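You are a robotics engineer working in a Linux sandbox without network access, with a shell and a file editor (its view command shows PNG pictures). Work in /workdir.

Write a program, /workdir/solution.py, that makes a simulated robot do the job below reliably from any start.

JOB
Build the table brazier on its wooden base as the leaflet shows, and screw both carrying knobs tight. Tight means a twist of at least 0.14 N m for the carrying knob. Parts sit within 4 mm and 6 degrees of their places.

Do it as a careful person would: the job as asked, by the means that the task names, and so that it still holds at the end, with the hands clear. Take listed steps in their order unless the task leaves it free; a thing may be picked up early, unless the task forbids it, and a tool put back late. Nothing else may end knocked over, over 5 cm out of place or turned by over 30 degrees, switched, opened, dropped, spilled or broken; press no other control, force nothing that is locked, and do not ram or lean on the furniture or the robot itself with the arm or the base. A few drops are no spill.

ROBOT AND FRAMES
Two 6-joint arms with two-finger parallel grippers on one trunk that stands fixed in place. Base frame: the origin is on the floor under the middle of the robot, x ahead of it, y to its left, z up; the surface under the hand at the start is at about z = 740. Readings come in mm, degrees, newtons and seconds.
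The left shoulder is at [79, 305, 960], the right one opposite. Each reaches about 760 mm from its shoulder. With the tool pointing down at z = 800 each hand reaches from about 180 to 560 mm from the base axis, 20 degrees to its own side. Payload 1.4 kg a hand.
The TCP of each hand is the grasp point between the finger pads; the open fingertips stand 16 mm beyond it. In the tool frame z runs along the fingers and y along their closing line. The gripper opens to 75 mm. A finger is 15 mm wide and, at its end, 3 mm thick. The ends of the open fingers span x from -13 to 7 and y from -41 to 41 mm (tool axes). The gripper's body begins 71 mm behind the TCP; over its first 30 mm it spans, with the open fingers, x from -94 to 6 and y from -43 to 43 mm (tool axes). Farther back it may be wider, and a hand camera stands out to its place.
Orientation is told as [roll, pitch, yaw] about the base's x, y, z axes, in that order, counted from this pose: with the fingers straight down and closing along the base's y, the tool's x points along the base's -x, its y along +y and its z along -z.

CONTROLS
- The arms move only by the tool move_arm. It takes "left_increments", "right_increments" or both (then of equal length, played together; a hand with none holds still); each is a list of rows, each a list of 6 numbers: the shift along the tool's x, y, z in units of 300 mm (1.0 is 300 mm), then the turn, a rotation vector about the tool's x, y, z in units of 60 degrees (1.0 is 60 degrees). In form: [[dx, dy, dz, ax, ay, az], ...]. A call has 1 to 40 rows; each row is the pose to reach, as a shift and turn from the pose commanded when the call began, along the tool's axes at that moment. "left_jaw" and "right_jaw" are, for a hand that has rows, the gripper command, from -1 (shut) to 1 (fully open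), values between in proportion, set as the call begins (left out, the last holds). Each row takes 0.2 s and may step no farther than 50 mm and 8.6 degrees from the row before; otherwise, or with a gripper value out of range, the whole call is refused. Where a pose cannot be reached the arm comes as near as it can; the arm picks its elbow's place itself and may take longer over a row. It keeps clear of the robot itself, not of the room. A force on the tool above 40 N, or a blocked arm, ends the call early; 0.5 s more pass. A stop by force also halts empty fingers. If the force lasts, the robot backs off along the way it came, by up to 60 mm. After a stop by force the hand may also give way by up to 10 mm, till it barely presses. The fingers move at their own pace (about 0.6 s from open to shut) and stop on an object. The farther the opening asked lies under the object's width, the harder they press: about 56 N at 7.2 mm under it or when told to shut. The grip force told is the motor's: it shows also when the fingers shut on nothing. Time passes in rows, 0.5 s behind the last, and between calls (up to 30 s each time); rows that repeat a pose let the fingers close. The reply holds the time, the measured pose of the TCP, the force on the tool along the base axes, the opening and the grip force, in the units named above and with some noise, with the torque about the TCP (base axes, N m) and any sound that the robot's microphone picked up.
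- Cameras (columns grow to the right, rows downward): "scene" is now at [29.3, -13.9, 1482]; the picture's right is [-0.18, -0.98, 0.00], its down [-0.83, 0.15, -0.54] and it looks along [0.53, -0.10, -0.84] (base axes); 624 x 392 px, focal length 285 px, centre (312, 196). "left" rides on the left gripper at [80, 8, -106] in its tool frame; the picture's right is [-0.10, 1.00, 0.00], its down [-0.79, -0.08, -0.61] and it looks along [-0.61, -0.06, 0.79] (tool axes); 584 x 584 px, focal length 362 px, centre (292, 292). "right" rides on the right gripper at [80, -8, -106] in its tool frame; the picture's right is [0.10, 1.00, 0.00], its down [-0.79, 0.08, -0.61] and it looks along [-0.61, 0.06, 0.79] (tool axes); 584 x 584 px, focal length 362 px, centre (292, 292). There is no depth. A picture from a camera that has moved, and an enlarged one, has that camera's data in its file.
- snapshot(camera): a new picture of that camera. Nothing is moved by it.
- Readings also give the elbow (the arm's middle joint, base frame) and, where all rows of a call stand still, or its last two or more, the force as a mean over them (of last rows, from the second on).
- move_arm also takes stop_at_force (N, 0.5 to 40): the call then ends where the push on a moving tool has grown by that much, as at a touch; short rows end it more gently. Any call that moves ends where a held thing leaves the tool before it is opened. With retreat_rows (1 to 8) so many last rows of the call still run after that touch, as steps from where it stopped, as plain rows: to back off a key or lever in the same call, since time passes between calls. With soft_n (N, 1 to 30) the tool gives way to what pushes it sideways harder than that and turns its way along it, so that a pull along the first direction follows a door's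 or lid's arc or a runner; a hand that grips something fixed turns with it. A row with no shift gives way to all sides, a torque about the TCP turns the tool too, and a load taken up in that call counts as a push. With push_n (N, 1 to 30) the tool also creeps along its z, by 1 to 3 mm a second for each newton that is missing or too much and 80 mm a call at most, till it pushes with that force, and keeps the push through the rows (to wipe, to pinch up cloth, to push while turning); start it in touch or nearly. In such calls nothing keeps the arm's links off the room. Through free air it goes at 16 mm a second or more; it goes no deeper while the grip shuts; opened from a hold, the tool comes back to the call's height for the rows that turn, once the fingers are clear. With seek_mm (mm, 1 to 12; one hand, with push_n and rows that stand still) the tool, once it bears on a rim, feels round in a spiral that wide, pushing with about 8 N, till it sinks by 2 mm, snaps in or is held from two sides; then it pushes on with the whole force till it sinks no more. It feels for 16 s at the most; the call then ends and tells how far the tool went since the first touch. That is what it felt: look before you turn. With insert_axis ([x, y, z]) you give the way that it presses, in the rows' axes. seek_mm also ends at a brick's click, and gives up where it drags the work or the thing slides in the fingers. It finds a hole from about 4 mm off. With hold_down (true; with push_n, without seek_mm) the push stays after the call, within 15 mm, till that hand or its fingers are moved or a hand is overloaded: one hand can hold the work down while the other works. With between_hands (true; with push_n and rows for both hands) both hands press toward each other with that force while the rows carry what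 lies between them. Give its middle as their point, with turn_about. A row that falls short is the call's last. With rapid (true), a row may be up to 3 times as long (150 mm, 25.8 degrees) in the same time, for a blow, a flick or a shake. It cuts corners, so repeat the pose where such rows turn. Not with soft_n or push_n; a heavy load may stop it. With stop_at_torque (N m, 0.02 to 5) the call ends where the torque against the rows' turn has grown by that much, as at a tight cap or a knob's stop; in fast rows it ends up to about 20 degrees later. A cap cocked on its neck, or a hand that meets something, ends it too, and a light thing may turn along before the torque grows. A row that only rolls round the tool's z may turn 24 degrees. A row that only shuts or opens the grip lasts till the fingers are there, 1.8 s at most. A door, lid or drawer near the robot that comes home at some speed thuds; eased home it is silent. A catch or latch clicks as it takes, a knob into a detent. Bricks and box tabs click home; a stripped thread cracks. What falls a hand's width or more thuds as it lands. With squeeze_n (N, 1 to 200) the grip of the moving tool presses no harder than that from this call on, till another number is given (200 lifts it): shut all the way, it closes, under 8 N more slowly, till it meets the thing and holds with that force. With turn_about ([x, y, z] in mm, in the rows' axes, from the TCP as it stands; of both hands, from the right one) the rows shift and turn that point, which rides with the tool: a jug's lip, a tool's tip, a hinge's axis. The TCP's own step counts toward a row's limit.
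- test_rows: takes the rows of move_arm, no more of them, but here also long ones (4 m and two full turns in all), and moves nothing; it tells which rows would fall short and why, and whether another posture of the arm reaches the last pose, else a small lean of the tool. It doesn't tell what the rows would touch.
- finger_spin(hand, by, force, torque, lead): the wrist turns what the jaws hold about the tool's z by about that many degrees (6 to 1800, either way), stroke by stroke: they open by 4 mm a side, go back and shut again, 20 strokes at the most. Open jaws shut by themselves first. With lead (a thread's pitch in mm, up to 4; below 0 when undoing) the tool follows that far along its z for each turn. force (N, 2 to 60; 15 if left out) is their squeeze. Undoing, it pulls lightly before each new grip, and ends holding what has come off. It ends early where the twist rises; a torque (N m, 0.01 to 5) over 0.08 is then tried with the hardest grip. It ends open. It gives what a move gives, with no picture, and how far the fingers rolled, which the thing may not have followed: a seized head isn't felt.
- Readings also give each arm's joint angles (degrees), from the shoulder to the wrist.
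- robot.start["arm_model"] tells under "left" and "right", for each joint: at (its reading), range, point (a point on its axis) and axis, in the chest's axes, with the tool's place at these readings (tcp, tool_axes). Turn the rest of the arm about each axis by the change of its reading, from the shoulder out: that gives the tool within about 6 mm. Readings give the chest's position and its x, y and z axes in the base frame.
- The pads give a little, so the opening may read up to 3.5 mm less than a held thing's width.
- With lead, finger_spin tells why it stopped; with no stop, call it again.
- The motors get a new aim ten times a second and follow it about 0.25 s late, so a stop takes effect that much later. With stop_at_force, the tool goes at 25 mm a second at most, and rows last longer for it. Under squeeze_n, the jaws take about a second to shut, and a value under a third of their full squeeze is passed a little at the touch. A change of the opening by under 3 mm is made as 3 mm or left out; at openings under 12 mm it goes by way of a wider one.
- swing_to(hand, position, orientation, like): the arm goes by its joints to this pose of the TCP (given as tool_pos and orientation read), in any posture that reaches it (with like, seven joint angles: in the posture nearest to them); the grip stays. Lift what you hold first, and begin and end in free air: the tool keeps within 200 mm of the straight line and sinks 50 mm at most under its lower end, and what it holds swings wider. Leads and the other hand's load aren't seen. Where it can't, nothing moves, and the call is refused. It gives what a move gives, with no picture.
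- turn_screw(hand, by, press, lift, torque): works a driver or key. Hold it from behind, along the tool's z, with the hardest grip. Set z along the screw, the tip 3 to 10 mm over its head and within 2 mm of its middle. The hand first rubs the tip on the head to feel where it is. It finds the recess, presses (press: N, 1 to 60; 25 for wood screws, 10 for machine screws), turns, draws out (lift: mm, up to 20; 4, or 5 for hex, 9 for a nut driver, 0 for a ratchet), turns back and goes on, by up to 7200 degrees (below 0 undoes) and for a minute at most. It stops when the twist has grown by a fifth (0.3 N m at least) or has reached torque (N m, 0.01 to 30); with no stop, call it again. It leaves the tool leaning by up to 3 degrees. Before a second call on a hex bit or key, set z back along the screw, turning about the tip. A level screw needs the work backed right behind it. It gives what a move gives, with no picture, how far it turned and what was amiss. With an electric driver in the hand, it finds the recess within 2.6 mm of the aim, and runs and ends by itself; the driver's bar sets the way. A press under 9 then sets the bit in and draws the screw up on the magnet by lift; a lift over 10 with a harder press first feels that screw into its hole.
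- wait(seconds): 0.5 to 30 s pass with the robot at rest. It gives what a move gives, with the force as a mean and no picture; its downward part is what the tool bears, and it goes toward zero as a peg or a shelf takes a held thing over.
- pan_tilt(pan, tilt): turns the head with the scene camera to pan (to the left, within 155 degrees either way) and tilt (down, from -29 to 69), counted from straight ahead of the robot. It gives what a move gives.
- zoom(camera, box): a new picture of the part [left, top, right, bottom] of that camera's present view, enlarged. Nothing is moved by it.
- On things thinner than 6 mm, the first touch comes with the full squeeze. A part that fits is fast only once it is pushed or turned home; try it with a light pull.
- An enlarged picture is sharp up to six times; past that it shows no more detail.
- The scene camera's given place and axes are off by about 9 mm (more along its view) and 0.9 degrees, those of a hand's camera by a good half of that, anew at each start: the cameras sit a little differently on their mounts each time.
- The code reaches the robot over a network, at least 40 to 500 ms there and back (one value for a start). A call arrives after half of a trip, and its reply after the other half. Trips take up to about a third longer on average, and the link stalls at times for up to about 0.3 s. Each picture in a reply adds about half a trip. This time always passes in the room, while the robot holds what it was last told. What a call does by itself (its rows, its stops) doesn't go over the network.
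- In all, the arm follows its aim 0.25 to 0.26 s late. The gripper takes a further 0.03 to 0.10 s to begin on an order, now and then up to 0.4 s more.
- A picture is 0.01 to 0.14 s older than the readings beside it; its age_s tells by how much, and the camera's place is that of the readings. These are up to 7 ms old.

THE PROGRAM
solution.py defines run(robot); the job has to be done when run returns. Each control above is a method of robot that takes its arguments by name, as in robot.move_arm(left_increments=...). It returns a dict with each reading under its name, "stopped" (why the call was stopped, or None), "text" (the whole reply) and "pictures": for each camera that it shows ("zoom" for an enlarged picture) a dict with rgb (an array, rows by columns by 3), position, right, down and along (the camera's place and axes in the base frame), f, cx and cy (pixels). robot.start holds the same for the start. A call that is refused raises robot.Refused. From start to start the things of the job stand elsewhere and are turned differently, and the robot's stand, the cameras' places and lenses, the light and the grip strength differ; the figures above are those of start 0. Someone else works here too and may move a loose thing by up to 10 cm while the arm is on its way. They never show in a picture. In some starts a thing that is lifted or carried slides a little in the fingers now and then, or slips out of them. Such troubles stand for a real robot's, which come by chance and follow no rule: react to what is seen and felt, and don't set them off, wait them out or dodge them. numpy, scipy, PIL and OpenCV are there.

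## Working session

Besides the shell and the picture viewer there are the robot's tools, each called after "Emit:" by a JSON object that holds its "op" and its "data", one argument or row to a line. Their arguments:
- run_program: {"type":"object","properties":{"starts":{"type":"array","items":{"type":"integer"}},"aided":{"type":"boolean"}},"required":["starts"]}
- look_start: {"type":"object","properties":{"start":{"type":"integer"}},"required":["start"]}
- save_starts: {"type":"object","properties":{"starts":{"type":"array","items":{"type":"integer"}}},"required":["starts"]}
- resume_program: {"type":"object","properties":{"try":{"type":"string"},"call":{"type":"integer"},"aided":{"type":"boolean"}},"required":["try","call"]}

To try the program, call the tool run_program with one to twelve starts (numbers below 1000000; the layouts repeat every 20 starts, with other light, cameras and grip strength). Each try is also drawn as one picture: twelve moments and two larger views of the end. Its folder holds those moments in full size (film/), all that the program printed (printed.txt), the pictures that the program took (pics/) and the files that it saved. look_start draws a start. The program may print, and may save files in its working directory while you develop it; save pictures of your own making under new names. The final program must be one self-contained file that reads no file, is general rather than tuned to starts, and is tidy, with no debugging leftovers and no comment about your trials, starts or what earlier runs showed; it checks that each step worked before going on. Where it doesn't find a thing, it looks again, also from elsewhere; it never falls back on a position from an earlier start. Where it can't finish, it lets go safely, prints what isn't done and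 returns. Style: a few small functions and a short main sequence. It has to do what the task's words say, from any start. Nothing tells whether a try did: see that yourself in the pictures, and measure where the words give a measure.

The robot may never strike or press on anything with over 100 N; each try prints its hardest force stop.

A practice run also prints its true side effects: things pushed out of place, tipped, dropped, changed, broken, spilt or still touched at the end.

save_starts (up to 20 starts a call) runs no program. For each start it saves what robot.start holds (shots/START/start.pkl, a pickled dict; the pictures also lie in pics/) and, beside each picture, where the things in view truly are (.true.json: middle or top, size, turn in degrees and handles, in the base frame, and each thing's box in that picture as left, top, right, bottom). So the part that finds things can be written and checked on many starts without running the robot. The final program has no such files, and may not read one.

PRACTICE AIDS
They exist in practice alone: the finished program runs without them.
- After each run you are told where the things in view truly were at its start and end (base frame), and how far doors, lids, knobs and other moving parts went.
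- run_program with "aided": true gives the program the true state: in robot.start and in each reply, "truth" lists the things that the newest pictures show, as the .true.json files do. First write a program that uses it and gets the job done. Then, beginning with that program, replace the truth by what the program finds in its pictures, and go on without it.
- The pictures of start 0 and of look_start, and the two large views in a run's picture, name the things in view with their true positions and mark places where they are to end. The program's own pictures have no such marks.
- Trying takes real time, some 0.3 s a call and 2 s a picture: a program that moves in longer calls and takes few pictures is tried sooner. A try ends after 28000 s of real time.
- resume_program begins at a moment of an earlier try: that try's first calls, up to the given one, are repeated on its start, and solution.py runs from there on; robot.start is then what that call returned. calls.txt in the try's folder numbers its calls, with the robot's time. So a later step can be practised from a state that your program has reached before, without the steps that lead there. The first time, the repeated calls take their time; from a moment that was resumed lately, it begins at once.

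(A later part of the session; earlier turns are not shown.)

Emit:
{"op": "run_program", "data": {
  "starts": [52,53,54,55,56,57,58,59,60,61,62,64]
}}

```text
start 52: the program ran to its end; ended at 1093 s after 673 calls; force stops 0; side effects: none; picture: runs/022_start52/film.png
truly, at the start (base frame, mm): brazier base middle [519.0, -24.0, 763.0], turned -91.0 degrees; firebrick middle [335.0, 277.0, 751.0], turned 107.0 degrees; firebrick middle [328.0, 116.0, 751.0], turned -120.0 degrees; firebrick middle [315.0, -229.0, 751.0], turned 110.0 degrees; firebrick middle [363.0, -403.0, 751.0], turned -51.0 degrees; notched end plate middle [475.0, 358.0, 792.0], turned -111.0 degrees; side plate middle [561.0, 326.0, 781.0], turned -111.0 degrees; notched end plate middle [518.0, 342.0, 792.0], turned -111.0 degrees; side plate middle [604.0, 310.0, 781.0], turned -111.0 degrees; grill bar middle [459.0, -368.0, 767.0], turned -83.0 degrees; grill bar middle [499.0, -363.0, 767.0], turned -83.0 degrees; grill bar middle [538.0, -358.0, 767.0], turned -83.0 degrees; grill bar middle [578.0, -353.0, 767.0], turned -83.0 degrees; grill bar middle [618.0, -348.0, 767.0], turned -83.0 degrees; grill bar middle [658.0, -343.0, 767.0], turned -83.0 degrees; carrying knob middle [349.0, -47.0, 758.0], turned 32.0 degrees
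truly, at the end (base frame, mm): brazier base middle [373.0, 36.0, 763.0], turned -88.0 degrees; firebrick middle [405.0, 89.0, 775.0], turned 92.0 degrees; firebrick middle [336.0, 86.0, 775.0], turned -88.0 degrees; firebrick middle [409.0, -15.0, 775.0], turned -87.0 degrees; firebrick middle [341.0, -16.0, 775.0], turned 92.0 degrees; notched end plate middle [378.0, -70.0, 806.0], turned -178.0 degrees; side plate middle [447.0, 38.0, 805.0], turned 92.0 degrees; notched end plate middle [369.0, 141.0, 806.0], turned 2.0 degrees; side plate middle [300.0, 33.0, 805.0], turned -88.0 degrees; grill bar middle [431.0, 37.0, 846.0], turned 92.0 degrees; grill bar middle [408.0, 36.0, 846.0], turned 92.0 degrees; grill bar middle [385.0, 35.0, 846.0], turned 93.0 degrees; grill bar middle [362.0, 35.0, 846.0], turned -88.0 degrees; grill bar middle [618.0, -346.0, 767.0], turned -83.0 degrees; grill bar middle [659.0, -343.0, 767.0], turned -83.0 degrees; carrying knob middle [331.0, 488.0, 758.0], turned 33.0 degrees
Setback: the right arm stopped: stopped in row 1 (right hand): the held thing left the tool; the commanded pose is now the measured one
Setback: the left arm stopped: stopped in row 1 (right hand): the held thing left the tool; the commanded pose is now the measured one
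Setback: the grill bar is not where it was expected
Setback: the grill bar is not where it was expected
Setback: the grill bar is not where it was expected
Traceback (most recent call last):
  File "solution.py", line 1515, in run
    carry_on(world)
    ~~~~~~~~^^^^^^^
  File "solution.py", line 1502, in carry_on
    free_hands(world)
    ~~~~~~~~~~^^^^^^^
  File "solution.py", line 1601, in free_hands
    if _S["recovers"] > MAXREC: raise KeyboardInterrupt("too many setbacks")
                                ^^^^^^^^^^^^^^^^^^^^^^^^^^^^^^^^^^^^^^^^^^^^
KeyboardInterrupt: too many setbacks

start 53: the program ran to its end; ended at 1034 s after 663 calls; force stops 0; side effects: none; picture: runs/022_start53/film.png
truly, at the start (base frame, mm): brazier base middle [540.0, 36.0, 763.0], turned -97.0 degrees; firebrick middle [348.0, 450.0, 751.0], turned 139.0 degrees; firebrick middle [336.0, 105.0, 751.0], turned -103.0 degrees; firebrick middle [310.0, -198.0, 751.0], turned -6.0 degrees; firebrick middle [300.0, -346.0, 751.0], turned -97.0 degrees; notched end plate middle [506.0, 364.0, 792.0], turned -82.0 degrees; side plate middle [597.0, 377.0, 781.0], turned -82.0 degrees; notched end plate middle [551.0, 370.0, 792.0], turned -82.0 degrees; side plate middle [642.0, 383.0, 781.0], turned -82.0 degrees; grill bar middle [418.0, -300.0, 767.0], turned -103.0 degrees; grill bar middle [457.0, -309.0, 767.0], turned -103.0 degrees; grill bar middle [496.0, -318.0, 767.0], turned -103.0 degrees; grill bar middle [535.0, -327.0, 767.0], turned -103.0 degrees; grill bar middle [574.0, -336.0, 767.0], turned -103.0 degrees; grill bar middle [613.0, -345.0, 767.0], turned -103.0 degrees; carrying knob middle [334.0, 275.0, 758.0], turned 90.0 degrees
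truly, at the end (base frame, mm): brazier base middle [370.0, 29.0, 763.0], turned -88.0 degrees; firebrick middle [402.0, 82.0, 775.0], turned 92.0 degrees; firebrick middle [332.0, 78.0, 775.0], turned -88.0 degrees; firebrick middle [407.0, -21.0, 775.0], turned 92.0 degrees; firebrick middle [337.0, -24.0, 775.0], turned 93.0 degrees; notched end plate middle [373.0, -77.0, 806.0], turned 2.0 degrees; side plate middle [444.0, 32.0, 805.0], turned -88.0 degrees; notched end plate middle [366.0, 134.0, 806.0], turned 2.0 degrees; side plate middle [573.0, 352.0, 781.0], turned -91.0 degrees; grill bar middle [418.0, -300.0, 767.0], turned -103.0 degrees; grill bar middle [457.0, -309.0, 767.0], turned -103.0 degrees; grill bar middle [496.0, -318.0, 767.0], turned -103.0 degrees; grill bar middle [535.0, -327.0, 767.0], turned -103.0 degrees; grill bar middle [574.0, -336.0, 767.0], turned -103.0 degrees; grill bar middle [613.0, -345.0, 767.0], turned -103.0 degrees; carrying knob middle [334.0, 275.0, 758.0], turned 90.0 degrees
Setback: the firebrick is not where it was expected
Setback: a firebrick does not go into its place
Setback: the left arm stopped: stopped in row 6 (left hand): the held thing left the tool; the commanded pose is now the measured one
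Setback: no side plate is to be seen
Setback: no side plate is to be seen
Traceback (most recent call last):
  File "solution.py", line 1515, in run
    carry_on(world)
    ~~~~~~~~^^^^^^^
  File "solution.py", line 1502, in carry_on
    free_hands(world)
    ~~~~~~~~~~^^^^^^^
  File "solution.py", line 1601, in free_hands
    if _S["recovers"] > MAXREC: raise KeyboardInterrupt("too many setbacks")
                                ^^^^^^^^^^^^^^^^^^^^^^^^^^^^^^^^^^^^^^^^^^^^
KeyboardInterrupt: too many setbacks

start 54: the program ran to its end; ended at 2187 s after 1188 calls; force stops 0; side effects: none; picture: runs/022_start54/film.png
truly, at the start (base frame, mm): brazier base middle [534.0, -22.0, 763.0], turned -89.0 degrees; firebrick middle [330.0, 383.0, 751.0], turned -94.0 degrees; firebrick middle [349.0, -6.0, 751.0], turned -41.0 degrees; firebrick middle [382.0, -163.0, 751.0], turned -101.0 degrees; firebrick middle [318.0, -356.0, 751.0], turned -97.0 degrees; notched end plate middle [529.0, 288.0, 792.0], turned -69.0 degrees; side plate middle [615.0, 321.0, 781.0], turned -69.0 degrees; notched end plate middle [572.0, 304.0, 792.0], turned -69.0 degrees; grill bar middle [431.0, -368.0, 767.0], turned -98.0 degrees; grill bar middle [471.0, -373.0, 767.0], turned -98.0 degrees; grill bar middle [510.0, -379.0, 767.0], turned -98.0 degrees; grill bar middle [550.0, -384.0, 767.0], turned -98.0 degrees; grill bar middle [589.0, -389.0, 767.0], turned -98.0 degrees; grill bar middle [629.0, -394.0, 767.0], turned -98.0 degrees; carrying knob middle [403.0, 367.0, 758.0], turned 130.0 degrees; carrying knob middle [300.0, -164.0, 758.0], turned -134.0 degrees
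truly, at the end (base frame, mm): brazier base middle [364.0, 32.0, 763.0], turned -87.0 degrees; firebrick middle [396.0, 85.0, 775.0], turned 92.0 degrees; firebrick middle [327.0, 82.0, 775.0], turned -88.0 degrees; firebrick middle [400.0, -18.0, 775.0], turned -87.0 degrees; firebrick middle [331.0, -21.0, 775.0], turned 93.0 degrees; notched end plate middle [369.0, -74.0, 806.0], turned 2.0 degrees; side plate middle [438.0, 35.0, 805.0], turned -87.0 degrees; notched end plate middle [359.0, 138.0, 806.0], turned -178.0 degrees; side plate middle [290.0, 29.0, 805.0], turned 93.0 degrees; grill bar middle [421.0, 33.0, 846.0], turned 92.0 degrees; grill bar middle [399.0, 33.0, 846.0], turned 92.0 degrees; grill bar middle [375.0, 31.0, 846.0], turned 93.0 degrees; grill bar middle [353.0, 33.0, 846.0], turned 93.0 degrees; grill bar middle [330.0, 31.0, 846.0], turned 93.0 degrees; grill bar middle [307.0, 28.0, 846.0], turned 93.0 degrees; carrying knob middle [357.0, 182.0, 779.0], turned -177.0 degrees
The brazier is built and both knobs are tight.

start 55: the program ran to its end; ended at 3753 s after 2208 calls; force stops 0; side effects: none; picture: runs/022_start55/film.png
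truly, at the start (base frame, mm): brazier base middle [494.0, -34.0, 763.0], turned -94.0 degrees; firebrick middle [290.0, 443.0, 751.0], turned 163.0 degrees; firebrick middle [296.0, 266.0, 751.0], turned -23.0 degrees; firebrick middle [308.0, -103.0, 751.0], turned -68.0 degrees; firebrick middle [257.0, -304.0, 751.0], turned -155.0 degrees; notched end plate middle [432.0, 246.0, 792.0], turned -67.0 degrees; side plate middle [517.0, 282.0, 781.0], turned -67.0 degrees; notched end plate middle [475.0, 264.0, 792.0], turned -67.0 degrees; side plate middle [560.0, 299.0, 781.0], turned -67.0 degrees; grill bar middle [394.0, -366.0, 767.0], turned -88.0 degrees; grill bar middle [434.0, -364.0, 767.0], turned -88.0 degrees; grill bar middle [473.0, -363.0, 767.0], turned -88.0 degrees; grill bar middle [513.0, -361.0, 767.0], turned -88.0 degrees; grill bar middle [553.0, -360.0, 767.0], turned -88.0 degrees; grill bar middle [593.0, -358.0, 767.0], turned -88.0 degrees; carrying knob middle [307.0, 30.0, 758.0], turned 42.0 degrees
truly, at the end (base frame, mm): brazier base middle [348.0, -17.0, 763.0], turned -99.0 degrees; firebrick middle [392.0, 28.0, 775.0], turned 81.0 degrees; firebrick middle [323.0, 39.0, 775.0], turned -99.0 degrees; firebrick middle [374.0, -73.0, 775.0], turned 81.0 degrees; firebrick middle [306.0, -62.0, 775.0], turned -99.0 degrees; notched end plate middle [331.0, -121.0, 806.0], turned -10.0 degrees; side plate middle [421.0, -29.0, 805.0], turned -99.0 degrees; notched end plate middle [366.0, 88.0, 806.0], turned -10.0 degrees; side plate middle [276.0, -5.0, 805.0], turned -99.0 degrees; grill bar middle [405.0, -27.0, 846.0], turned 81.0 degrees; grill bar middle [382.0, -23.0, 846.0], turned 81.0 degrees; grill bar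 middle [360.0, -17.0, 846.0], turned 81.0 degrees; grill bar middle [337.0, -16.0, 846.0], turned 81.0 degrees; grill bar middle [314.0, -12.0, 846.0], turned -99.0 degrees; grill bar middle [291.0, -7.0, 846.0], turned -99.0 degrees; carrying knob middle [322.0, -541.0, 758.0], turned 41.0 degrees
Setback: a carrying knob does not come tight
Setback: a carrying knob does not come tight
Setback: a carrying knob does not come tight
Setback: a carrying knob does not come tight
Setback: a carrying knob does not come tight
Traceback (most recent call last):
  File "solution.py", line 1515, in run
    carry_on(world)
    ~~~~~~~~^^^^^^^
  File "solution.py", line 1502, in carry_on
    free_hands(world)
    ~~~~~~~~~~^^^^^^^
  File "solution.py", line 1601, in free_hands
    if _S["recovers"] > MAXREC: raise KeyboardInterrupt("too many setbacks")
                                ^^^^^^^^^^^^^^^^^^^^^^^^^^^^^^^^^^^^^^^^^^^^
KeyboardInterrupt: too many setbacks

start 56: the program ran to its end; ended at 1050 s after 746 calls; force stops 0; side effects: none; picture: runs/022_start56/film.png
truly, at the start (base frame, mm): brazier base middle [492.0, -30.0, 763.0], turned -92.0 degrees; firebrick middle [335.0, 360.0, 751.0], turned -163.0 degrees; firebrick middle [318.0, 191.0, 751.0], turned 54.0 degrees; firebrick middle [313.0, -146.0, 751.0], turned -166.0 degrees; firebrick middle [339.0, -405.0, 751.0], turned 43.0 degrees; notched end plate middle [478.0, 280.0, 792.0], turned -67.0 degrees; side plate middle [563.0, 315.0, 781.0], turned -67.0 degrees; notched end plate middle [520.0, 298.0, 792.0], turned -67.0 degrees; side plate middle [605.0, 333.0, 781.0], turned -67.0 degrees; grill bar middle [483.0, -360.0, 767.0], turned -105.0 degrees; grill bar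 middle [522.0, -371.0, 767.0], turned -105.0 degrees; grill bar middle [560.0, -381.0, 767.0], turned -105.0 degrees; grill bar middle [599.0, -391.0, 767.0], turned -105.0 degrees; grill bar middle [638.0, -402.0, 767.0], turned -105.0 degrees; grill bar middle [676.0, -412.0, 767.0], turned -105.0 degrees; carrying knob middle [327.0, 3.0, 758.0], turned -109.0 degrees
truly, at the end (base frame, mm): brazier base middle [383.0, 23.0, 763.0], turned -89.0 degrees; firebrick middle [417.0, 75.0, 775.0], turned 91.0 degrees; firebrick middle [347.0, 74.0, 775.0], turned 91.0 degrees; firebrick middle [418.0, -28.0, 775.0], turned -89.0 degrees; firebrick middle [348.0, -29.0, 775.0], turned -88.0 degrees; notched end plate middle [384.0, -83.0, 806.0], turned 1.0 degrees; side plate middle [457.0, 25.0, 805.0], turned -89.0 degrees; notched end plate middle [381.0, 129.0, 806.0], turned 1.0 degrees; side plate middle [582.0, 342.0, 774.0], turned -67.0 degrees; grill bar middle [483.0, -360.0, 767.0], turned -105.0 degrees; grill bar middle [522.0, -371.0, 767.0], turned -105.0 degrees; grill bar middle [560.0, -381.0, 767.0], turned -105.0 degrees; grill bar middle [599.0, -391.0, 767.0], turned -105.0 degrees; grill bar middle [638.0, -402.0, 767.0], turned -105.0 degrees; grill bar middle [676.0, -412.0, 767.0], turned -105.0 degrees; carrying knob middle [370.0, 277.0, 758.0], turned -78.0 degrees
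Setback: the carrying knob is not where it was expected
Setback: the left arm stopped: row 1 steps farther than a row can; nothing moved
Setback: something is in the way of the left hand
Setback: a side plate does not go into its place
Setback: a side plate is not on the plate rack
Traceback (most recent call last):
  File "solution.py", line 1515, in run
    carry_on(world)
    ~~~~~~~~^^^^^^^
  File "solution.py", line 1502, in carry_on
    free_hands(world)
    ~~~~~~~~~~^^^^^^^
  File "solution.py", line 1601, in free_hands
    if _S["recovers"] > MAXREC: raise KeyboardInterrupt("too many setbacks")
                                ^^^^^^^^^^^^^^^^^^^^^^^^^^^^^^^^^^^^^^^^^^^^
KeyboardInterrupt: too many setbacks

start 57: the program ran to its end; ended at 961 s after 695 calls; force stops 0; side effects: grill side0 is still touched; picture: runs/022_start57/film.png
truly, at the start (base frame, mm): brazier base middle [552.0, -7.0, 763.0], turned -95.0 degrees; firebrick middle [328.0, 394.0, 751.0], turned -55.0 degrees; firebrick middle [381.0, 254.0, 751.0], turned -156.0 degrees; firebrick middle [366.0, -113.0, 751.0], turned 165.0 degrees; firebrick middle [304.0, -369.0, 751.0], turned 92.0 degrees; notched end plate middle [529.0, 299.0, 792.0], turned -65.0 degrees; side plate middle [613.0, 338.0, 781.0], turned -65.0 degrees; notched end plate middle [571.0, 319.0, 792.0], turned -65.0 degrees; side plate middle [655.0, 357.0, 781.0], turned -65.0 degrees; grill bar middle [444.0, -339.0, 767.0], turned -96.0 degrees; grill bar middle [484.0, -343.0, 767.0], turned -96.0 degrees; grill bar middle [523.0, -347.0, 767.0], turned -96.0 degrees; grill bar middle [563.0, -351.0, 767.0], turned -96.0 degrees; grill bar middle [603.0, -355.0, 767.0],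 turned -96.0 degrees; grill bar middle [643.0, -358.0, 767.0], turned -96.0 degrees; carrying knob middle [325.0, 172.0, 758.0], turned -65.0 degrees
truly, at the end (base frame, mm): brazier base middle [379.0, 28.0, 763.0], turned -87.0 degrees; firebrick middle [411.0, 80.0, 775.0], turned -87.0 degrees; firebrick middle [342.0, 77.0, 775.0], turned 93.0 degrees; firebrick middle [417.0, -22.0, 775.0], turned -87.0 degrees; firebrick middle [347.0, -26.0, 775.0], turned 93.0 degrees; notched end plate middle [385.0, -78.0, 806.0], turned 3.0 degrees; side plate middle [600.0, 335.0, 810.0], turned -65.0 degrees; notched end plate middle [374.0, 135.0, 806.0], turned -177.0 degrees; side plate middle [653.0, 356.0, 781.0], turned -65.0 degrees; grill bar middle [444.0, -339.0, 767.0], turned -96.0 degrees; grill bar middle [484.0, -343.0, 767.0], turned -96.0 degrees; grill bar middle [523.0, -347.0, 767.0], turned -96.0 degrees; grill bar middle [563.0, -351.0, 767.0], turned -96.0 degrees; grill bar middle [603.0, -355.0, 767.0], turned -96.0 degrees; grill bar middle [643.0, -358.0, 767.0], turned -96.0 degrees; carrying knob middle [426.0, 419.0, 758.0], turned -36.0 degrees
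Setback: something is in the way of the left hand
Setback: something is in the way of the left hand
Setback: something is in the way of the left hand
Setback: something is in the way of the left hand
Setback: something is in the way of the left hand
Traceback (most recent call last):
  File "solution.py", line 1515, in run
    carry_on(world)
    ~~~~~~~~^^^^^^^
  File "solution.py", line 1502, in carry_on
    free_hands(world)
    ~~~~~~~~~~^^^^^^^
  File "solution.py", line 1601, in free_hands
    if _S["recovers"] > MAXREC: raise KeyboardInterrupt("too many setbacks")
                                ^^^^^^^^^^^^^^^^^^^^^^^^^^^^^^^^^^^^^^^^^^^^
KeyboardInterrupt: too many setbacks

start 58: the program ran to its end; ended at 1917 s after 1219 calls; force stops 0; side effects: none; picture: runs/022_start58/film.png
truly, at the start (base frame, mm): brazier base middle [515.0, -60.0, 763.0], turned -83.0 degrees; firebrick middle [309.0, 305.0, 751.0], turned 77.0 degrees; firebrick middle [317.0, 121.0, 751.0], turned 160.0 degrees; firebrick middle [332.0, -50.0, 751.0], turned -113.0 degrees; firebrick middle [315.0, -398.0, 751.0], turned 127.0 degrees; notched end plate middle [385.0, 301.0, 792.0], turned -90.0 degrees; side plate middle [477.0, 301.0, 781.0], turned -90.0 degrees; notched end plate middle [431.0, 301.0, 792.0], turned -90.0 degrees; side plate middle [523.0, 302.0, 781.0], turned -90.0 degrees; grill bar middle [417.0, -405.0, 767.0], turned -98.0 degrees; grill bar middle [456.0, -411.0, 767.0], turned -98.0 degrees; grill bar middle [496.0, -417.0, 767.0], turned -98.0 degrees; grill bar middle [536.0, -423.0, 767.0], turned -98.0 degrees; grill bar middle [575.0, -429.0, 767.0], turned -98.0 degrees; grill bar middle [615.0, -435.0,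 767.0], turned -98.0 degrees; carrying knob middle [242.0, 218.0, 758.0], turned -79.0 degrees
truly, at the end (base frame, mm): brazier base middle [369.0, 23.0, 763.0], turned -88.0 degrees; firebrick middle [403.0, 75.0, 775.0], turned 91.0 degrees; firebrick middle [332.0, 74.0, 775.0], turned 92.0 degrees; firebrick middle [406.0, -27.0, 775.0], turned -88.0 degrees; firebrick middle [336.0, -29.0, 775.0], turned -88.0 degrees; notched end plate middle [371.0, -83.0, 806.0], turned 2.0 degrees; side plate middle [443.0, 26.0, 805.0], turned -89.0 degrees; notched end plate middle [366.0, 129.0, 806.0], turned 2.0 degrees; side plate middle [295.0, 21.0, 805.0], turned -88.0 degrees; grill bar middle [426.0, 23.0, 846.0], turned 92.0 degrees; grill bar middle [403.0, 23.0, 846.0], turned 92.0 degrees; grill bar middle [380.0, 21.0, 846.0], turned 92.0 degrees; grill bar middle [357.0, 21.0, 846.0], turned 92.0 degrees; grill bar middle [335.0, 24.0, 846.0], turned 92.0 degrees; grill bar middle [312.0, 20.0, 846.0], turned 92.0 degrees; carrying knob middle [365.0, 173.0, 779.0], turned 4.0 degrees
Setback: the grill bars do not lie evenly
The brazier is built and both knobs are tight.

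start 59: the program ran to its end; ended at 2370 s after 1222 calls; force stops 0; side effects: none; picture: runs/022_start59/film.png
truly, at the start (base frame, mm): brazier base middle [558.0, -77.0, 763.0], turned -85.0 degrees; firebrick middle [450.0, 324.0, 751.0], turned -118.0 degrees; firebrick middle [387.0, 172.0, 751.0], turned 160.0 degrees; firebrick middle [370.0, -195.0, 751.0], turned 163.0 degrees; firebrick middle [331.0, -407.0, 751.0], turned 38.0 degrees; notched end plate middle [565.0, 239.0, 792.0], turned -64.0 degrees; side plate middle [648.0, 279.0, 781.0], turned -64.0 degrees; notched end plate middle [606.0, 259.0, 792.0], turned -64.0 degrees; side plate middle [689.0, 299.0, 781.0], turned -64.0 degrees; grill bar middle [429.0, -443.0, 767.0], turned -89.0 degrees; grill bar middle [469.0, -443.0, 767.0], turned -89.0 degrees; grill bar middle [509.0, -442.0, 767.0], turned -89.0 degrees; grill bar middle [549.0, -441.0, 767.0], turned -89.0 degrees; grill bar middle [589.0, -441.0, 767.0], turned -89.0 degrees; grill bar middle [629.0, -440.0, 767.0], turned -89.0 degrees; carrying knob middle [291.0, -66.0, 758.0], turned 43.0 degrees
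truly, at the end (base frame, mm): brazier base middle [378.0, 36.0, 763.0], turned -87.0 degrees; firebrick middle [409.0, 89.0, 775.0], turned 93.0 degrees; firebrick middle [339.0, 85.0, 775.0], turned 93.0 degrees; firebrick middle [415.0, -13.0, 775.0], turned -86.0 degrees; firebrick middle [345.0, -18.0, 775.0], turned 94.0 degrees; notched end plate middle [383.0, -70.0, 806.0], turned 3.0 degrees; side plate middle [451.0, 40.0, 805.0], turned -87.0 degrees; notched end plate middle [371.0, 142.0, 806.0], turned -177.0 degrees; side plate middle [304.0, 32.0, 805.0], turned -87.0 degrees; grill bar middle [435.0, 38.0, 846.0], turned 93.0 degrees; grill bar middle [412.0, 39.0, 846.0], turned 93.0 degrees; grill bar middle [388.0, 37.0, 846.0], turned 93.0 degrees; grill bar middle [365.0, 34.0, 846.0], turned 93.0 degrees; grill bar middle [342.0, 34.0, 846.0], turned -87.0 degrees; grill bar middle [320.0, 33.0, 846.0], turned -87.0 degrees; carrying knob middle [369.0, 185.0, 779.0], turned 92.0 degrees
The brazier is built and both knobs are tight.

start 60: the program ran to its end; ended at 2138 s after 1369 calls; force stops 0; side effects: none; picture: runs/022_start60/film.png
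truly, at the start (base frame, mm): brazier base middle [600.0, -98.0, 763.0], turned -90.0 degrees; firebrick middle [359.0, 195.0, 751.0], turned 103.0 degrees; firebrick middle [422.0, 33.0, 751.0], turned 20.0 degrees; firebrick middle [402.0, -349.0, 751.0], turned 135.0 degrees; firebrick middle [403.0, -480.0, 751.0], turned -89.0 degrees; notched end plate middle [462.0, 288.0, 792.0], turned -114.0 degrees; side plate middle [546.0, 251.0, 781.0], turned -114.0 degrees; notched end plate middle [504.0, 270.0, 792.0], turned -114.0 degrees; side plate middle [588.0, 232.0, 781.0], turned -114.0 degrees; grill bar middle [494.0, -474.0, 767.0], turned -92.0 degrees; grill bar middle [534.0, -476.0, 767.0], turned -92.0 degrees; grill bar middle [574.0, -477.0, 767.0], turned -92.0 degrees; grill bar middle [614.0, -478.0, 767.0], turned -92.0 degrees; grill bar middle [654.0, -480.0, 767.0], turned -92.0 degrees; grill bar middle [694.0, -481.0, 767.0], turned -92.0 degrees; carrying knob middle [423.0, -143.0, 758.0], turned -22.0 degrees
truly, at the end (base frame, mm): brazier base middle [376.0, 0.0, 763.0], turned -90.0 degrees; firebrick middle [412.0, 51.0, 775.0], turned 90.0 degrees; firebrick middle [342.0, 52.0, 775.0], turned -91.0 degrees; firebrick middle [410.0, -51.0, 775.0], turned -90.0 degrees; firebrick middle [340.0, -51.0, 775.0], turned 90.0 degrees; notched end plate middle [375.0, -106.0, 806.0], turned 180.0 degrees; side plate middle [450.0, 0.0, 805.0], turned 89.0 degrees; notched end plate middle [378.0, 106.0, 806.0], turned 0.0 degrees; side plate middle [302.0, 1.0, 805.0], turned -91.0 degrees; grill bar middle [434.0, -1.0, 846.0], turned 89.0 degrees; grill bar middle [410.0, 1.0, 846.0], turned -91.0 degrees; grill bar middle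 [387.0, 1.0, 846.0], turned -91.0 degrees; grill bar middle [365.0, 2.0, 846.0], turned -91.0 degrees; grill bar middle [341.0, 2.0, 846.0], turned -91.0 degrees; grill bar middle [318.0, 0.0, 846.0], turned -91.0 degrees; carrying knob middle [378.0, 150.0, 779.0], turned 56.0 degrees
Setback: the left arm stopped: stopped in row 20 (left hand): the held thing left the tool; the commanded pose is now the measured one
The brazier is built and both knobs are tight.

start 61: the program ran to its end; ended at 2015 s after 1111 calls; force stops 0; side effects: none; picture: runs/022_start61/film.png
truly, at the start (base frame, mm): brazier base middle [509.0, -9.0, 763.0], turned -82.0 degrees; firebrick middle [372.0, 427.0, 751.0], turned -2.0 degrees; firebrick middle [268.0, 80.0, 751.0], turned -87.0 degrees; firebrick middle [282.0, -238.0, 751.0], turned -174.0 degrees; firebrick middle [326.0, -401.0, 751.0], turned 58.0 degrees; notched end plate middle [511.0, 388.0, 792.0], turned -122.0 degrees; side plate middle [589.0, 340.0, 781.0], turned -122.0 degrees; notched end plate middle [550.0, 364.0, 792.0], turned -122.0 degrees; side plate middle [628.0, 315.0, 781.0], turned -122.0 degrees; grill bar middle [446.0, -364.0, 767.0], turned -96.0 degrees; grill bar middle [486.0, -368.0, 767.0], turned -96.0 degrees; grill bar middle [525.0, -373.0, 767.0], turned -96.0 degrees; grill bar middle [565.0, -377.0, 767.0], turned -96.0 degrees; grill bar middle [605.0, -382.0, 767.0], turned -96.0 degrees; grill bar middle [645.0, -386.0, 767.0], turned -96.0 degrees; carrying knob middle [411.0, 224.0, 758.0], turned -101.0 degrees
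truly, at the end (base frame, mm): brazier base middle [364.0, 24.0, 763.0], turned -89.0 degrees; firebrick middle [398.0, 76.0, 775.0], turned -89.0 degrees; firebrick middle [328.0, 75.0, 775.0], turned -89.0 degrees; firebrick middle [400.0, -27.0, 775.0], turned -89.0 degrees; firebrick middle [330.0, -28.0, 775.0], turned -88.0 degrees; notched end plate middle [366.0, -82.0, 806.0], turned -179.0 degrees; side plate middle [438.0, 25.0, 805.0], turned 91.0 degrees; notched end plate middle [362.0, 130.0, 806.0], turned -179.0 degrees; side plate middle [291.0, 23.0, 805.0], turned -89.0 degrees; grill bar middle [421.0, 24.0, 846.0], turned 91.0 degrees; grill bar middle [398.0, 25.0, 846.0], turned 91.0 degrees; grill bar middle [376.0, 26.0, 846.0], turned 91.0 degrees; grill bar middle [353.0, 24.0, 846.0], turned 91.0 degrees; grill bar middle [330.0, 22.0, 846.0], turned 91.0 degrees; grill bar middle [307.0, 22.0, 846.0], turned 91.0 degrees; carrying knob middle [361.0, 174.0, 779.0], turned -19.0 degrees
The brazier is built and both knobs are tight.

start 62: the program ran to its end; ended at 1888 s after 1182 calls; force stops 0; side effects: none; picture: runs/022_start62/film.png
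truly, at the start (base frame, mm): brazier base middle [563.0, 43.0, 763.0], turned -83.0 degrees; firebrick middle [327.0, 355.0, 751.0], turned 21.0 degrees; firebrick middle [309.0, 188.0, 751.0], turned -79.0 degrees; firebrick middle [332.0, -13.0, 751.0], turned 30.0 degrees; firebrick middle [398.0, -264.0, 751.0], turned 63.0 degrees; notched end plate middle [434.0, 404.0, 792.0], turned -100.0 degrees; side plate middle [524.0, 388.0, 781.0], turned -100.0 degrees; notched end plate middle [479.0, 396.0, 792.0], turned -100.0 degrees; side plate middle [570.0, 380.0, 781.0], turned -100.0 degrees; grill bar middle [504.0, -304.0, 767.0], turned -108.0 degrees; grill bar middle [542.0, -317.0, 767.0], turned -108.0 degrees; grill bar middle [580.0, -329.0, 767.0], turned -108.0 degrees; grill bar middle [618.0, -341.0, 767.0], turned -108.0 degrees; grill bar middle [657.0, -353.0, 767.0], turned -108.0 degrees; grill bar middle [695.0, -365.0, 767.0], turned -108.0 degrees; carrying knob middle [343.0, 90.0, 758.0], turned 175.0 degrees
truly, at the end (base frame, mm): brazier base middle [371.0, 28.0, 763.0], turned -88.0 degrees; firebrick middle [405.0, 81.0, 775.0], turned -88.0 degrees; firebrick middle [334.0, 79.0, 775.0], turned -89.0 degrees; firebrick middle [407.0, -22.0, 775.0], turned 92.0 degrees; firebrick middle [337.0, -24.0, 775.0], turned 92.0 degrees; notched end plate middle [373.0, -78.0, 806.0], turned -179.0 degrees; side plate middle [444.0, 30.0, 805.0], turned 92.0 degrees; notched end plate middle [367.0, 134.0, 806.0], turned -179.0 degrees; side plate middle [297.0, 27.0, 805.0], turned -88.0 degrees; grill bar middle [428.0, 29.0, 846.0], turned 92.0 degrees; grill bar middle [405.0, 30.0, 846.0], turned 92.0 degrees; grill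 bar middle [382.0, 28.0, 846.0], turned 92.0 degrees; grill bar middle [359.0, 27.0, 846.0], turned 92.0 degrees; grill bar middle [336.0, 26.0, 846.0], turned 92.0 degrees; grill bar middle [313.0, 25.0, 846.0], turned 92.0 degrees; carrying knob middle [367.0, 178.0, 779.0], turned -106.0 degrees
The brazier is built and both knobs are tight.

start 64: the program ran to its end; ended at 2190 s after 1313 calls; force stops 0; side effects: none; picture: runs/022_start64/film.png
truly, at the start (base frame, mm): brazier base middle [592.0, 24.0, 763.0], turned -76.0 degrees; firebrick middle [376.0, 471.0, 751.0], turned 168.0 degrees; firebrick middle [384.0, 236.0, 751.0], turned 22.0 degrees; firebrick middle [388.0, -203.0, 751.0], turned -93.0 degrees; firebrick middle [410.0, -386.0, 751.0], turned 110.0 degrees; notched end plate middle [474.0, 395.0, 792.0], turned -92.0 degrees; side plate middle [566.0, 391.0, 781.0], turned -92.0 degrees; notched end plate middle [520.0, 393.0, 792.0], turned -92.0 degrees; side plate middle [612.0, 389.0, 781.0], turned -92.0 degrees; grill bar middle [480.0, -335.0, 767.0], turned -90.0 degrees; grill bar middle [520.0, -335.0, 767.0], turned -90.0 degrees; grill bar middle [560.0, -335.0, 767.0], turned -90.0 degrees; grill bar middle [600.0, -335.0, 767.0], turned -90.0 degrees; grill bar middle [640.0, -335.0, 767.0], turned -90.0 degrees; grill bar middle [680.0, -334.0, 767.0], turned -90.0 degrees; carrying knob middle [374.0, -112.0, 758.0], turned 130.0 degrees
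truly, at the end (base frame, mm): brazier base middle [388.0, 28.0, 763.0], turned -93.0 degrees; firebrick middle [425.0, 78.0, 775.0], turned 87.0 degrees; firebrick middle [356.0, 82.0, 775.0], turned -93.0 degrees; firebrick middle [420.0, -25.0, 775.0], turned 87.0 degrees; firebrick middle [350.0, -21.0, 775.0], turned -93.0 degrees; notched end plate middle [383.0, -78.0, 806.0], turned 177.0 degrees; side plate middle [462.0, 25.0, 805.0], turned 87.0 degrees; notched end plate middle [393.0, 134.0, 806.0], turned -3.0 degrees; side plate middle [314.0, 31.0, 805.0], turned -93.0 degrees; grill bar middle [446.0, 25.0, 846.0], turned 87.0 degrees; grill bar middle [423.0, 26.0, 846.0], turned 87.0 degrees; grill bar middle [399.0, 27.0, 846.0], turned 87.0 degrees; grill bar middle [377.0, 27.0, 846.0], turned 87.0 degrees; grill bar middle [354.0, 30.0, 846.0], turned 87.0 degrees; grill bar middle [331.0, 29.0, 846.0], turned 87.0 degrees; carrying knob middle [381.0, -121.0, 779.0], turned 47.0 degrees
The brazier is built and both knobs are tight.
```

```bash
cd /workdir; cat lg.sh; for s in 52 53; do echo == $s; grep -n "PRINT\|STOP\|TEXT" runs/022_start$s/log.txt | cut -c1-220; done
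```

```text
#!/bin/sh
# usage: lg.sh RUNDIR pattern before after
grep -n -m${5:-1} -B${3:-12} -A${4:-3} "$2" /workdir/runs/$1/log.txt | cut -d- -f2- | sed -E 's/ sd \[[^]]*\]//; s/ +/ /g; s/\[ /[/g' | cut -c1-170
== 52
276:[409 708] TEXT left hand out of reach, approached as far as the arm can: row 19 (row 19: joint 4 at its end (1 is at the shoulder); short by 7.0 mm and 1.0 degrees)
389:[574 980] STOP stopped in row 1 (right hand): the held thing left the tool; the commanded pose is now the measured one
392:[574 980] PRINT Setback: the right arm stopped: stopped in row 1 (right hand): the held thing left the tool; the commanded pose is now the measured one
395:[576 982] STOP stopped in row 1 (right hand): the held thing left the tool; the commanded pose is now the measured one
397:[576 982] PRINT Setback: the left arm stopped: stopped in row 1 (right hand): the held thing left the tool; the commanded pose is now the measured one
445:[609 1021] PRINT Setback: the grill bar is not where it was expected
494:[643 1059] PRINT Setback: the grill bar is not where it was expected
539:[673 1093] PRINT Setback: the grill bar is not where it was expected
== 53
60:[52 115] PRINT Setback: the firebrick is not where it was expected
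309:[396 656] PRINT Setback: a firebrick does not go into its place
446:[575 956] STOP stopped in row 6 (left hand): the held thing left the tool; the commanded pose is now the measured one
449:[575 956] PRINT Setback: the left arm stopped: stopped in row 6 (left hand): the held thing left the tool; the commanded pose is now the measured one
507:[620 996] PRINT Setback: no side plate is to be seen
564:[663 1031] PRINT Setback: no side plate is to be seen
```

```bash
cd /workdir; for s in 55 56 57 58 60; do echo == $s; grep -n "PRINT\|STOP\|TEXT" runs/022_start$s/log.txt | cut -c1-200 | head -24; done
```

```text
== 55
667:[1029 1737] PRINT Setback: a carrying knob does not come tight
890:[1373 2313] PRINT Setback: a carrying knob does not come tight
1053:[1652 2793] PRINT Setback: a carrying knob does not come tight
1216:[1926 3270] PRINT Setback: a carrying knob does not come tight
1379:[2208 3753] PRINT Setback: a carrying knob does not come tight
== 56
57:[50 112] TEXT left hand out of reach, approached as far as the arm can: row 4 (row 4: joint 6 at its end (1 is at the shoulder); short by 6.0 mm and 2.0 degrees)
61:[51 112] PRINT Setback: the carrying knob is not where it was expected
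338:[474 751] TEXT left hand out of reach, approached as far as the arm can: row 31 (row 31: joint 4 at its end (1 is at the shoulder); short by 4.0 mm and 3.0 degrees)
341:[474 751] PRINT Setback: the left arm stopped: row 1 steps farther than a row can; nothing moved
346:[479 756] TEXT left hand out of reach, approached as far as the arm can: row 1 (row 1: joint 4 at its end (1 is at the shoulder); short by 7.0 mm and 0.0 degrees)
355:[498 776] PRINT Setback: something is in the way of the left hand
468:[695 980] PRINT Setback: a side plate does not go into its place
508:[745 1050] PRINT Setback: a side plate is not on the plate rack
== 57
266:[383 654] TEXT left hand out of reach, approached as far as the arm can: row 7 (row 7: joint 6 at its end (1 is at the shoulder); short by 14.0 mm and 1.0 degrees)
267:[384 655] TEXT left hand out of reach, approached as far as the arm can: row 1 (row 1: joint 6 at its end (1 is at the shoulder); short by 20.0 mm and 1.0 degrees)
268:[385 656] TEXT left hand out of reach, approached as far as the arm can: row 1 (row 1: joint 6 at its end (1 is at the shoulder); short by 12.0 mm and 2.0 degrees)
269:[386 657] TEXT left hand out of reach, approached as far as the arm can: row 1 (row 1: joint 6 at its end (1 is at the shoulder); short by 10.0 mm and 2.0 degrees)
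270:[387 658] TEXT left hand out of reach, approached as far as the arm can: row 1 (row 1: joint 6 at its end (1 is at the shoulder); short by 9.0 mm and 2.0 degrees)
271:[388 658] TEXT left hand out of reach, approached as far as the arm can: row 1 (row 1: joint 6 at its end (1 is at the shoulder); short by 8.0 mm and 2.0 degrees)
272:[389 659] TEXT left hand out of reach, approached as far as the arm can: row 1 (row 1: joint 6 at its end (1 is at the shoulder); short by 7.0 mm and 2.0 degrees)
273:[390 660] TEXT left hand out of reach, approached as far as the arm can: row 1 (row 1: joint 6 at its end (1 is at the shoulder); short by 7.0 mm and 2.0 degrees)
274:[391 661] TEXT left hand out of reach, approached as far as the arm can: row 1 (row 1: joint 6 at its end (1 is at the shoulder); short by 7.0 mm and 2.0 degrees)
278:[393 663] TEXT left hand out of reach, approached as far as the arm can: row 1 (row 1: joint 6 at its end (1 is at the shoulder); short by 6.0 mm and 1.0 degrees)
279:[394 664] TEXT left hand out of reach, approached as far as the arm can: row 1 (row 1: joint 6 at its end (1 is at the shoulder); short by 9.0 mm and 2.0 degrees)
280:[395 665] TEXT left hand out of reach, approached as far as the arm can: row 1 (row 1: joint 6 at its end (1 is at the shoulder); short by 11.0 mm and 2.0 degrees)
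281:[396 666] TEXT left hand out of reach, approached as far as the arm can: row 1 (row 1: joint 6 at its end (1 is at the shoulder); short by 6.0 mm and 2.0 degrees)
282:[397 666] TEXT left hand out of reach, approached as far as the arm can: row 1 (row 1: joint 6 at its end (1 is at the shoulder); short by 6.0 mm and 2.0 degrees)
283:[398 667] TEXT left hand out of reach, approached as far as the arm can: row 1 (row 1: joint 6 at its end (1 is at the shoulder); short by 5.0 mm and 2.0 degrees)
284:[399 668] TEXT left hand out of reach, approached as far as the arm can: row 1 (row 1: joint 6 at its end (1 is at the shoulder); short by 6.0 mm and 2.0 degrees)
285:[400 669] TEXT left hand out of reach, approached as far as the arm can: row 1 (row 1: joint 6 at its end (1 is at the shoulder); short by 6.0 mm and 2.0 degrees)
286:[401 670] TEXT left hand out of reach, approached as far as the arm can: row 1 (row 1: joint 6 at its end (1 is at the shoulder); short by 7.0 mm and 2.0 degrees)
289:[402 671] TEXT left hand out of reach, approached as far as the arm can: row 3 (row 3: joint 6 at its end (1 is at the shoulder); short by 4.0 mm and 1.0 degrees)
290:[403 672] TEXT left hand out of reach, approached as far as the arm can: row 4 (row 4: joint 6 at its end (1 is at the shoulder); short by 4.0 mm and 1.0 degrees)
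292:[404 673] TEXT left hand out of reach, approached as far as the arm can: row 2 (row 2: joint 6 at its end (1 is at the shoulder); short by 6.0 mm and 1.0 degrees)
293:[405 674] TEXT left hand out of reach, approached as far as the arm can: row 1 (row 1: joint 6 at its end (1 is at the shoulder); short by 14.0 mm and 2.0 degrees)
294:[406 675] TEXT left hand out of reach, approached as far as the arm can: row 1 (row 1: joint 6 at its end (1 is at the shoulder); short by 13.0 mm and 2.0 degrees)
295:[407 676] TEXT left hand out of reach, approached as far as the arm can: row 1 (row 1: joint 6 at its end (1 is at the shoulder); short by 11.0 mm and 2.0 degrees)
== 58
809:[1197 1886] PRINT Setback: the grill bars do not lie evenly
846:[1219 1917] PRINT The brazier is built and both knobs are tight.
== 60
64:[60 125] STOP stopped in row 20 (left hand): the held thing left the tool; the commanded pose is now the measured one
66:[60 125] PRINT Setback: the left arm stopped: stopped in row 20 (left hand): the held thing left the tool; the commanded pose is now the measured one
862:[1369 2138] PRINT The brazier is built and both knobs are tight.
```

```bash
cd /workdir; sed -n 370,445p runs/022_start52/log.txt | sed -E 's/ sd \[[^]]*\]//; s/ +/ /g; s/\[ /[/g' | cut -c1-170; ls runs/022_start52 | grep -v "^f[0-9]" | tr '\n' ' '; ls runs/022_start52/film runs/022_start52/pics | head -30
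```

```text
[549 941] fit 157 n=69 share 0.47 w 1722 d [-0.5 -1.2 2.8 -0.3 0.2 -0. ] 0.8s
[554 946] settle 5 err [-0.4 0.4 -0.8 0.1 0.1 -0.2] bias [-1.2 0.6 -2.5 0.2 -0.2 0.2] q [52. 53. 39. 87. -1. -40.]
[555 946] fit 158 n=1 share 0.75 w 46 d [0. -0.1 -0. -0. 0. 0. ] 0.3s
[555 946] fit 159 n=69 share 0.47 w 1635 d [-0.1 -1.9 2.5 -0.4 0.1 0. ] 0.8s
[556 949] settle 1 err [-0.5 -0.5 -1.2 0.1 0. -0.1] bias [-1.2 0.6 -2.5 0.2 -0.2 0.2] q [52. 53. 40. 86. -1. -40.]
[556 949] lower right [372. 32. 742. -88.] [0. -12. 106. 180.] 14
[558 952] -> lower -1.4 [0.3 0.1 -1.4 -0.1 0. 0.1] aim [0. -11.5]
[563 958] fit 160 n=70 share 0.45 w 2063 d [-0.1 -1.2 2.3 -0.5 0.1 0. ] 1.0s
[563 958] fit 161 n=1 share 0.73 w 126 d [-0. -0.1 -0. -0. 0. -0. ] 0.2s
[563 958] -> mount [-0. -0.1 -0. -0. 0. -0. ]
[563 958] CHECKPOINT grill bar 563
[563 958] mount grill bar
[563 958] pick right grill bar 0 [0. 0. 0. 180.]
[566 967] fit 162 n=5 share 0.58 w 562 d [1.6 1. -0.8 0.4 -0.9 -0.1] 0.5s
[566 967] fit 163 n=1 share 0.68 w 139 d [-0. -0. -0.1 -0. 0. -0. ] 0.0s
[568 969] fit 164 n=5 share 0.56 w 475 d [0.2 -0. -1.3 0.5 -0.7 0. ] 0.4s
[568 969] fit 165 n=1 share 0.67 w 130 d [0. -0. -0.1 -0. 0. 0. ] 0.2s
[570 973] settle 1 err [-0.4 -0.2 -0.6 -0. 0.2 -0.1] bias [0. 0. 0. 0. 0. 0.] q [-1. 63. 39. 66. -2. -98.]
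[571 975] settle 1 err [0.3 -0.4 -2.3 -0.1 0.2 -0. ] bias [0. 0. 0. 0. 0. 0.] q [-1. 66. 38. 64. -2. -98.]
[574 980] STOP stopped in row 1 (right hand): the held thing left the tool; the commanded pose is now the measured one
[574 980] TROUBLE in pick the right arm stopped: stopped in row 1 (right hand): the held thing left the tool; the commanded pose is now the measured one
[574 980] TROUBLE in mount the right arm stopped: stopped in row 1 (right hand): the held thing left the tool; the commanded pose is now the measured one
[574 980] PRINT Setback: the right arm stopped: stopped in row 1 (right hand): the held thing left the tool; the commanded pose is now the measured one
[574 980] CHECKPOINT recover 574
[574 980] free_hands 
[576 982] STOP stopped in row 1 (right hand): the held thing left the tool; the commanded pose is now the measured one
[576 982] TROUBLE in free_hands the left arm stopped: stopped in row 1 (right hand): the held thing left the tool; the commanded pose is now the measured one
[576 982] PRINT Setback: the left arm stopped: stopped in row 1 (right hand): the held thing left the tool; the commanded pose is now the measured one
[576 982] CHECKPOINT recover 576
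[576 982] free_hands 
[582 997] survey 
[584 998] find base 0.5
[585 998] fit 166 n=70 share 0.64 w 3590 d [1.7 -3.6 2.5 -0.5 -0.1 0.2] 1.2s
[585 998] -> find True [370. 30. 740. -88.]
[585 998] find plate rack 0.5
[586 998] fit 167 n=17 share 0.67 w 867 d [2.9 -8.3 -1.6 0.1 -0.2 0.2] 0.5s
[586 998] -> find True [534. 330. 740. -111.]
[586 998] find bar rack 0.5
[587 998] fit 168 n=4 share 0.63 w 730 d [-1.6 1.2 0.5 0.4 0.2 0.4] 0.4s
[587 998] -> find True [554. -363. 740. -83.]
[587 998] find grill bar 0.5
[588 998] fit 169 n=1 share 0.12 w 131 d [1.2 4.7 -0. 0. -0. 0.4] 0.3s
[589 998] fit 170 n=1 share 0.12 w 169 d [1.1 -5.4 -0. -0. -0. 4.5] 0.3s
[590 998] fit 171 n=1 share 0.40 w 171 d [-4.6 -5.4 -0.1 -0. 0. -0.4] 0.3s
[591 998] fit 172 n=1 share 0.09 w 111 d [6.1 -2.4 0. 0. -0. 0. ] 0.3s
[592 998] fit 173 n=1 share 0.44 w 84 d [2.4 8.3 0.1 0. 0. -0.4] 0.3s
[593 998] fit 174 n=1 share 0.39 w 171 d [0.8 -19.8 -0.2 -0. 0. -0.4] 0.3s
[594 998] fit 175 n=1 share 0.39 w 160 d [-0.5 30.9 0.3 0. -0. -0.4] 0.3s
[594 998] -> find False [613. -358. 740. 96.]
[594 998] find carrying knob 0.5
[595 998] fit 176 n=2 share 0.65 w 256 d [1.4 -4.2 0.5 -0. -0. -0. ] 0.3s
[595 998] fit 177 n=2 share 0.31 w 250 d [7.8 6.2 0.9 0. -0. -0. ] 0.2s
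[595 998] fit 178 n=2 share 0.65 w 256 d [1.5 -4. 0.2 -0. -0. -0.1] 0.2s
[595 998] -> find True [332. 485. 740. -0.]
[595 998] find carrying knob 0.5
[596 998] fit 179 n=2 share 0.64 w 252 d [5.6 -0.7 0.6 0. -0. -0. ] 0.3s
[596 998] fit 180 n=2 share 0.30 w 244 d [6.7 -2.5 0.2 0. 0. 0. ] 0.2s
[596 998] fit 181 n=2 share 0.64 w 252 d [5.7 -0.9 0.3 0. 0. -0.2] 0.2s
[596 998] -> find True [278. -456. 740. -0.]
[598 1009] find grill bar 0.5
[599 1009] fit 182 n=1 share 0.46 w 44 d [0.4 5. 0. 0. 0. -0.3] 0.3s
[600 1009] fit 183 n=1 share 0.39 w 172 d [2.1 -6.7 -0. 0. 0. -0.5] 0.3s
[601 1009] fit 184 n=1 share 0.42 w 158 d [2.3 3.6 0. 0. -0. -0.5] 0.3s
[602 1009] fit 185 n=1 share 0.39 w 172 d [1.6 -2.4 0. 0. -0. -0.5] 0.3s
[602 1009] -> find False [613. -358. 740. 96.]
[604 1012] find grill bar 0.5
[605 1012] fit 186 n=1 share 0.39 w 172 d [1.1 -4.4 -0. 0. 0. -0.5] 0.3s
[606 1012] fit 187 n=1 share 0.53 w 69 d [-13.5 8.8 -0.2 -0. 0. -0.4] 0.3s
[606 1012] -> find True [479. 641. 740. -1.]
[606 1012] CHECKPOINT grill bar 606
[606 1012] mount grill bar
[606 1012] pick left grill bar -16 [0. 0. 0. 0.]
[609 1021] fit 188 n=1 share 0.46 w 121 d [2.7 3.4 0.1 0. -0. -0.3] 0.3s
[609 1021] TROUBLE in pick the grill bar is not where it was expected
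[609 1021] TROUBLE in mount the grill bar is not where it was expected
[609 1021] PRINT Setback: the grill bar is not where it was expected
calls.txt film film.png log.txt pics printed.txt solution.py state_142.pkl state_176.pkl state_204.pkl state_255.pkl state_288.pkl state_320.pkl state_354.pkl state_392.pkl state_432.pkl state_465.pkl state_48.pkl state_499.pkl state_533.pkl state_563.pkl state_574.pkl state_576.pkl state_606.pkl state_609.pkl state_640.pkl state_643.pkl state_670.pkl state_673.pkl runs/022_start52/film:
00_0s.png
01_44s.png
02_91s.png
03_164s.png
04_229s.png
05_356s.png
06_514s.png
07_749s.png
08_880s.png
09_1009s.png
10_1046s.png
11_1093s.png

runs/022_start52/pics:
000_left.json
000_left.png
000_right.json
000_right.png
000_scene.json
000_scene.png
004_left.json
004_left.png
006_left.json
006_left.png
008_left.json
008_left.png
011_left.json
011_left.png
014_right.json
```

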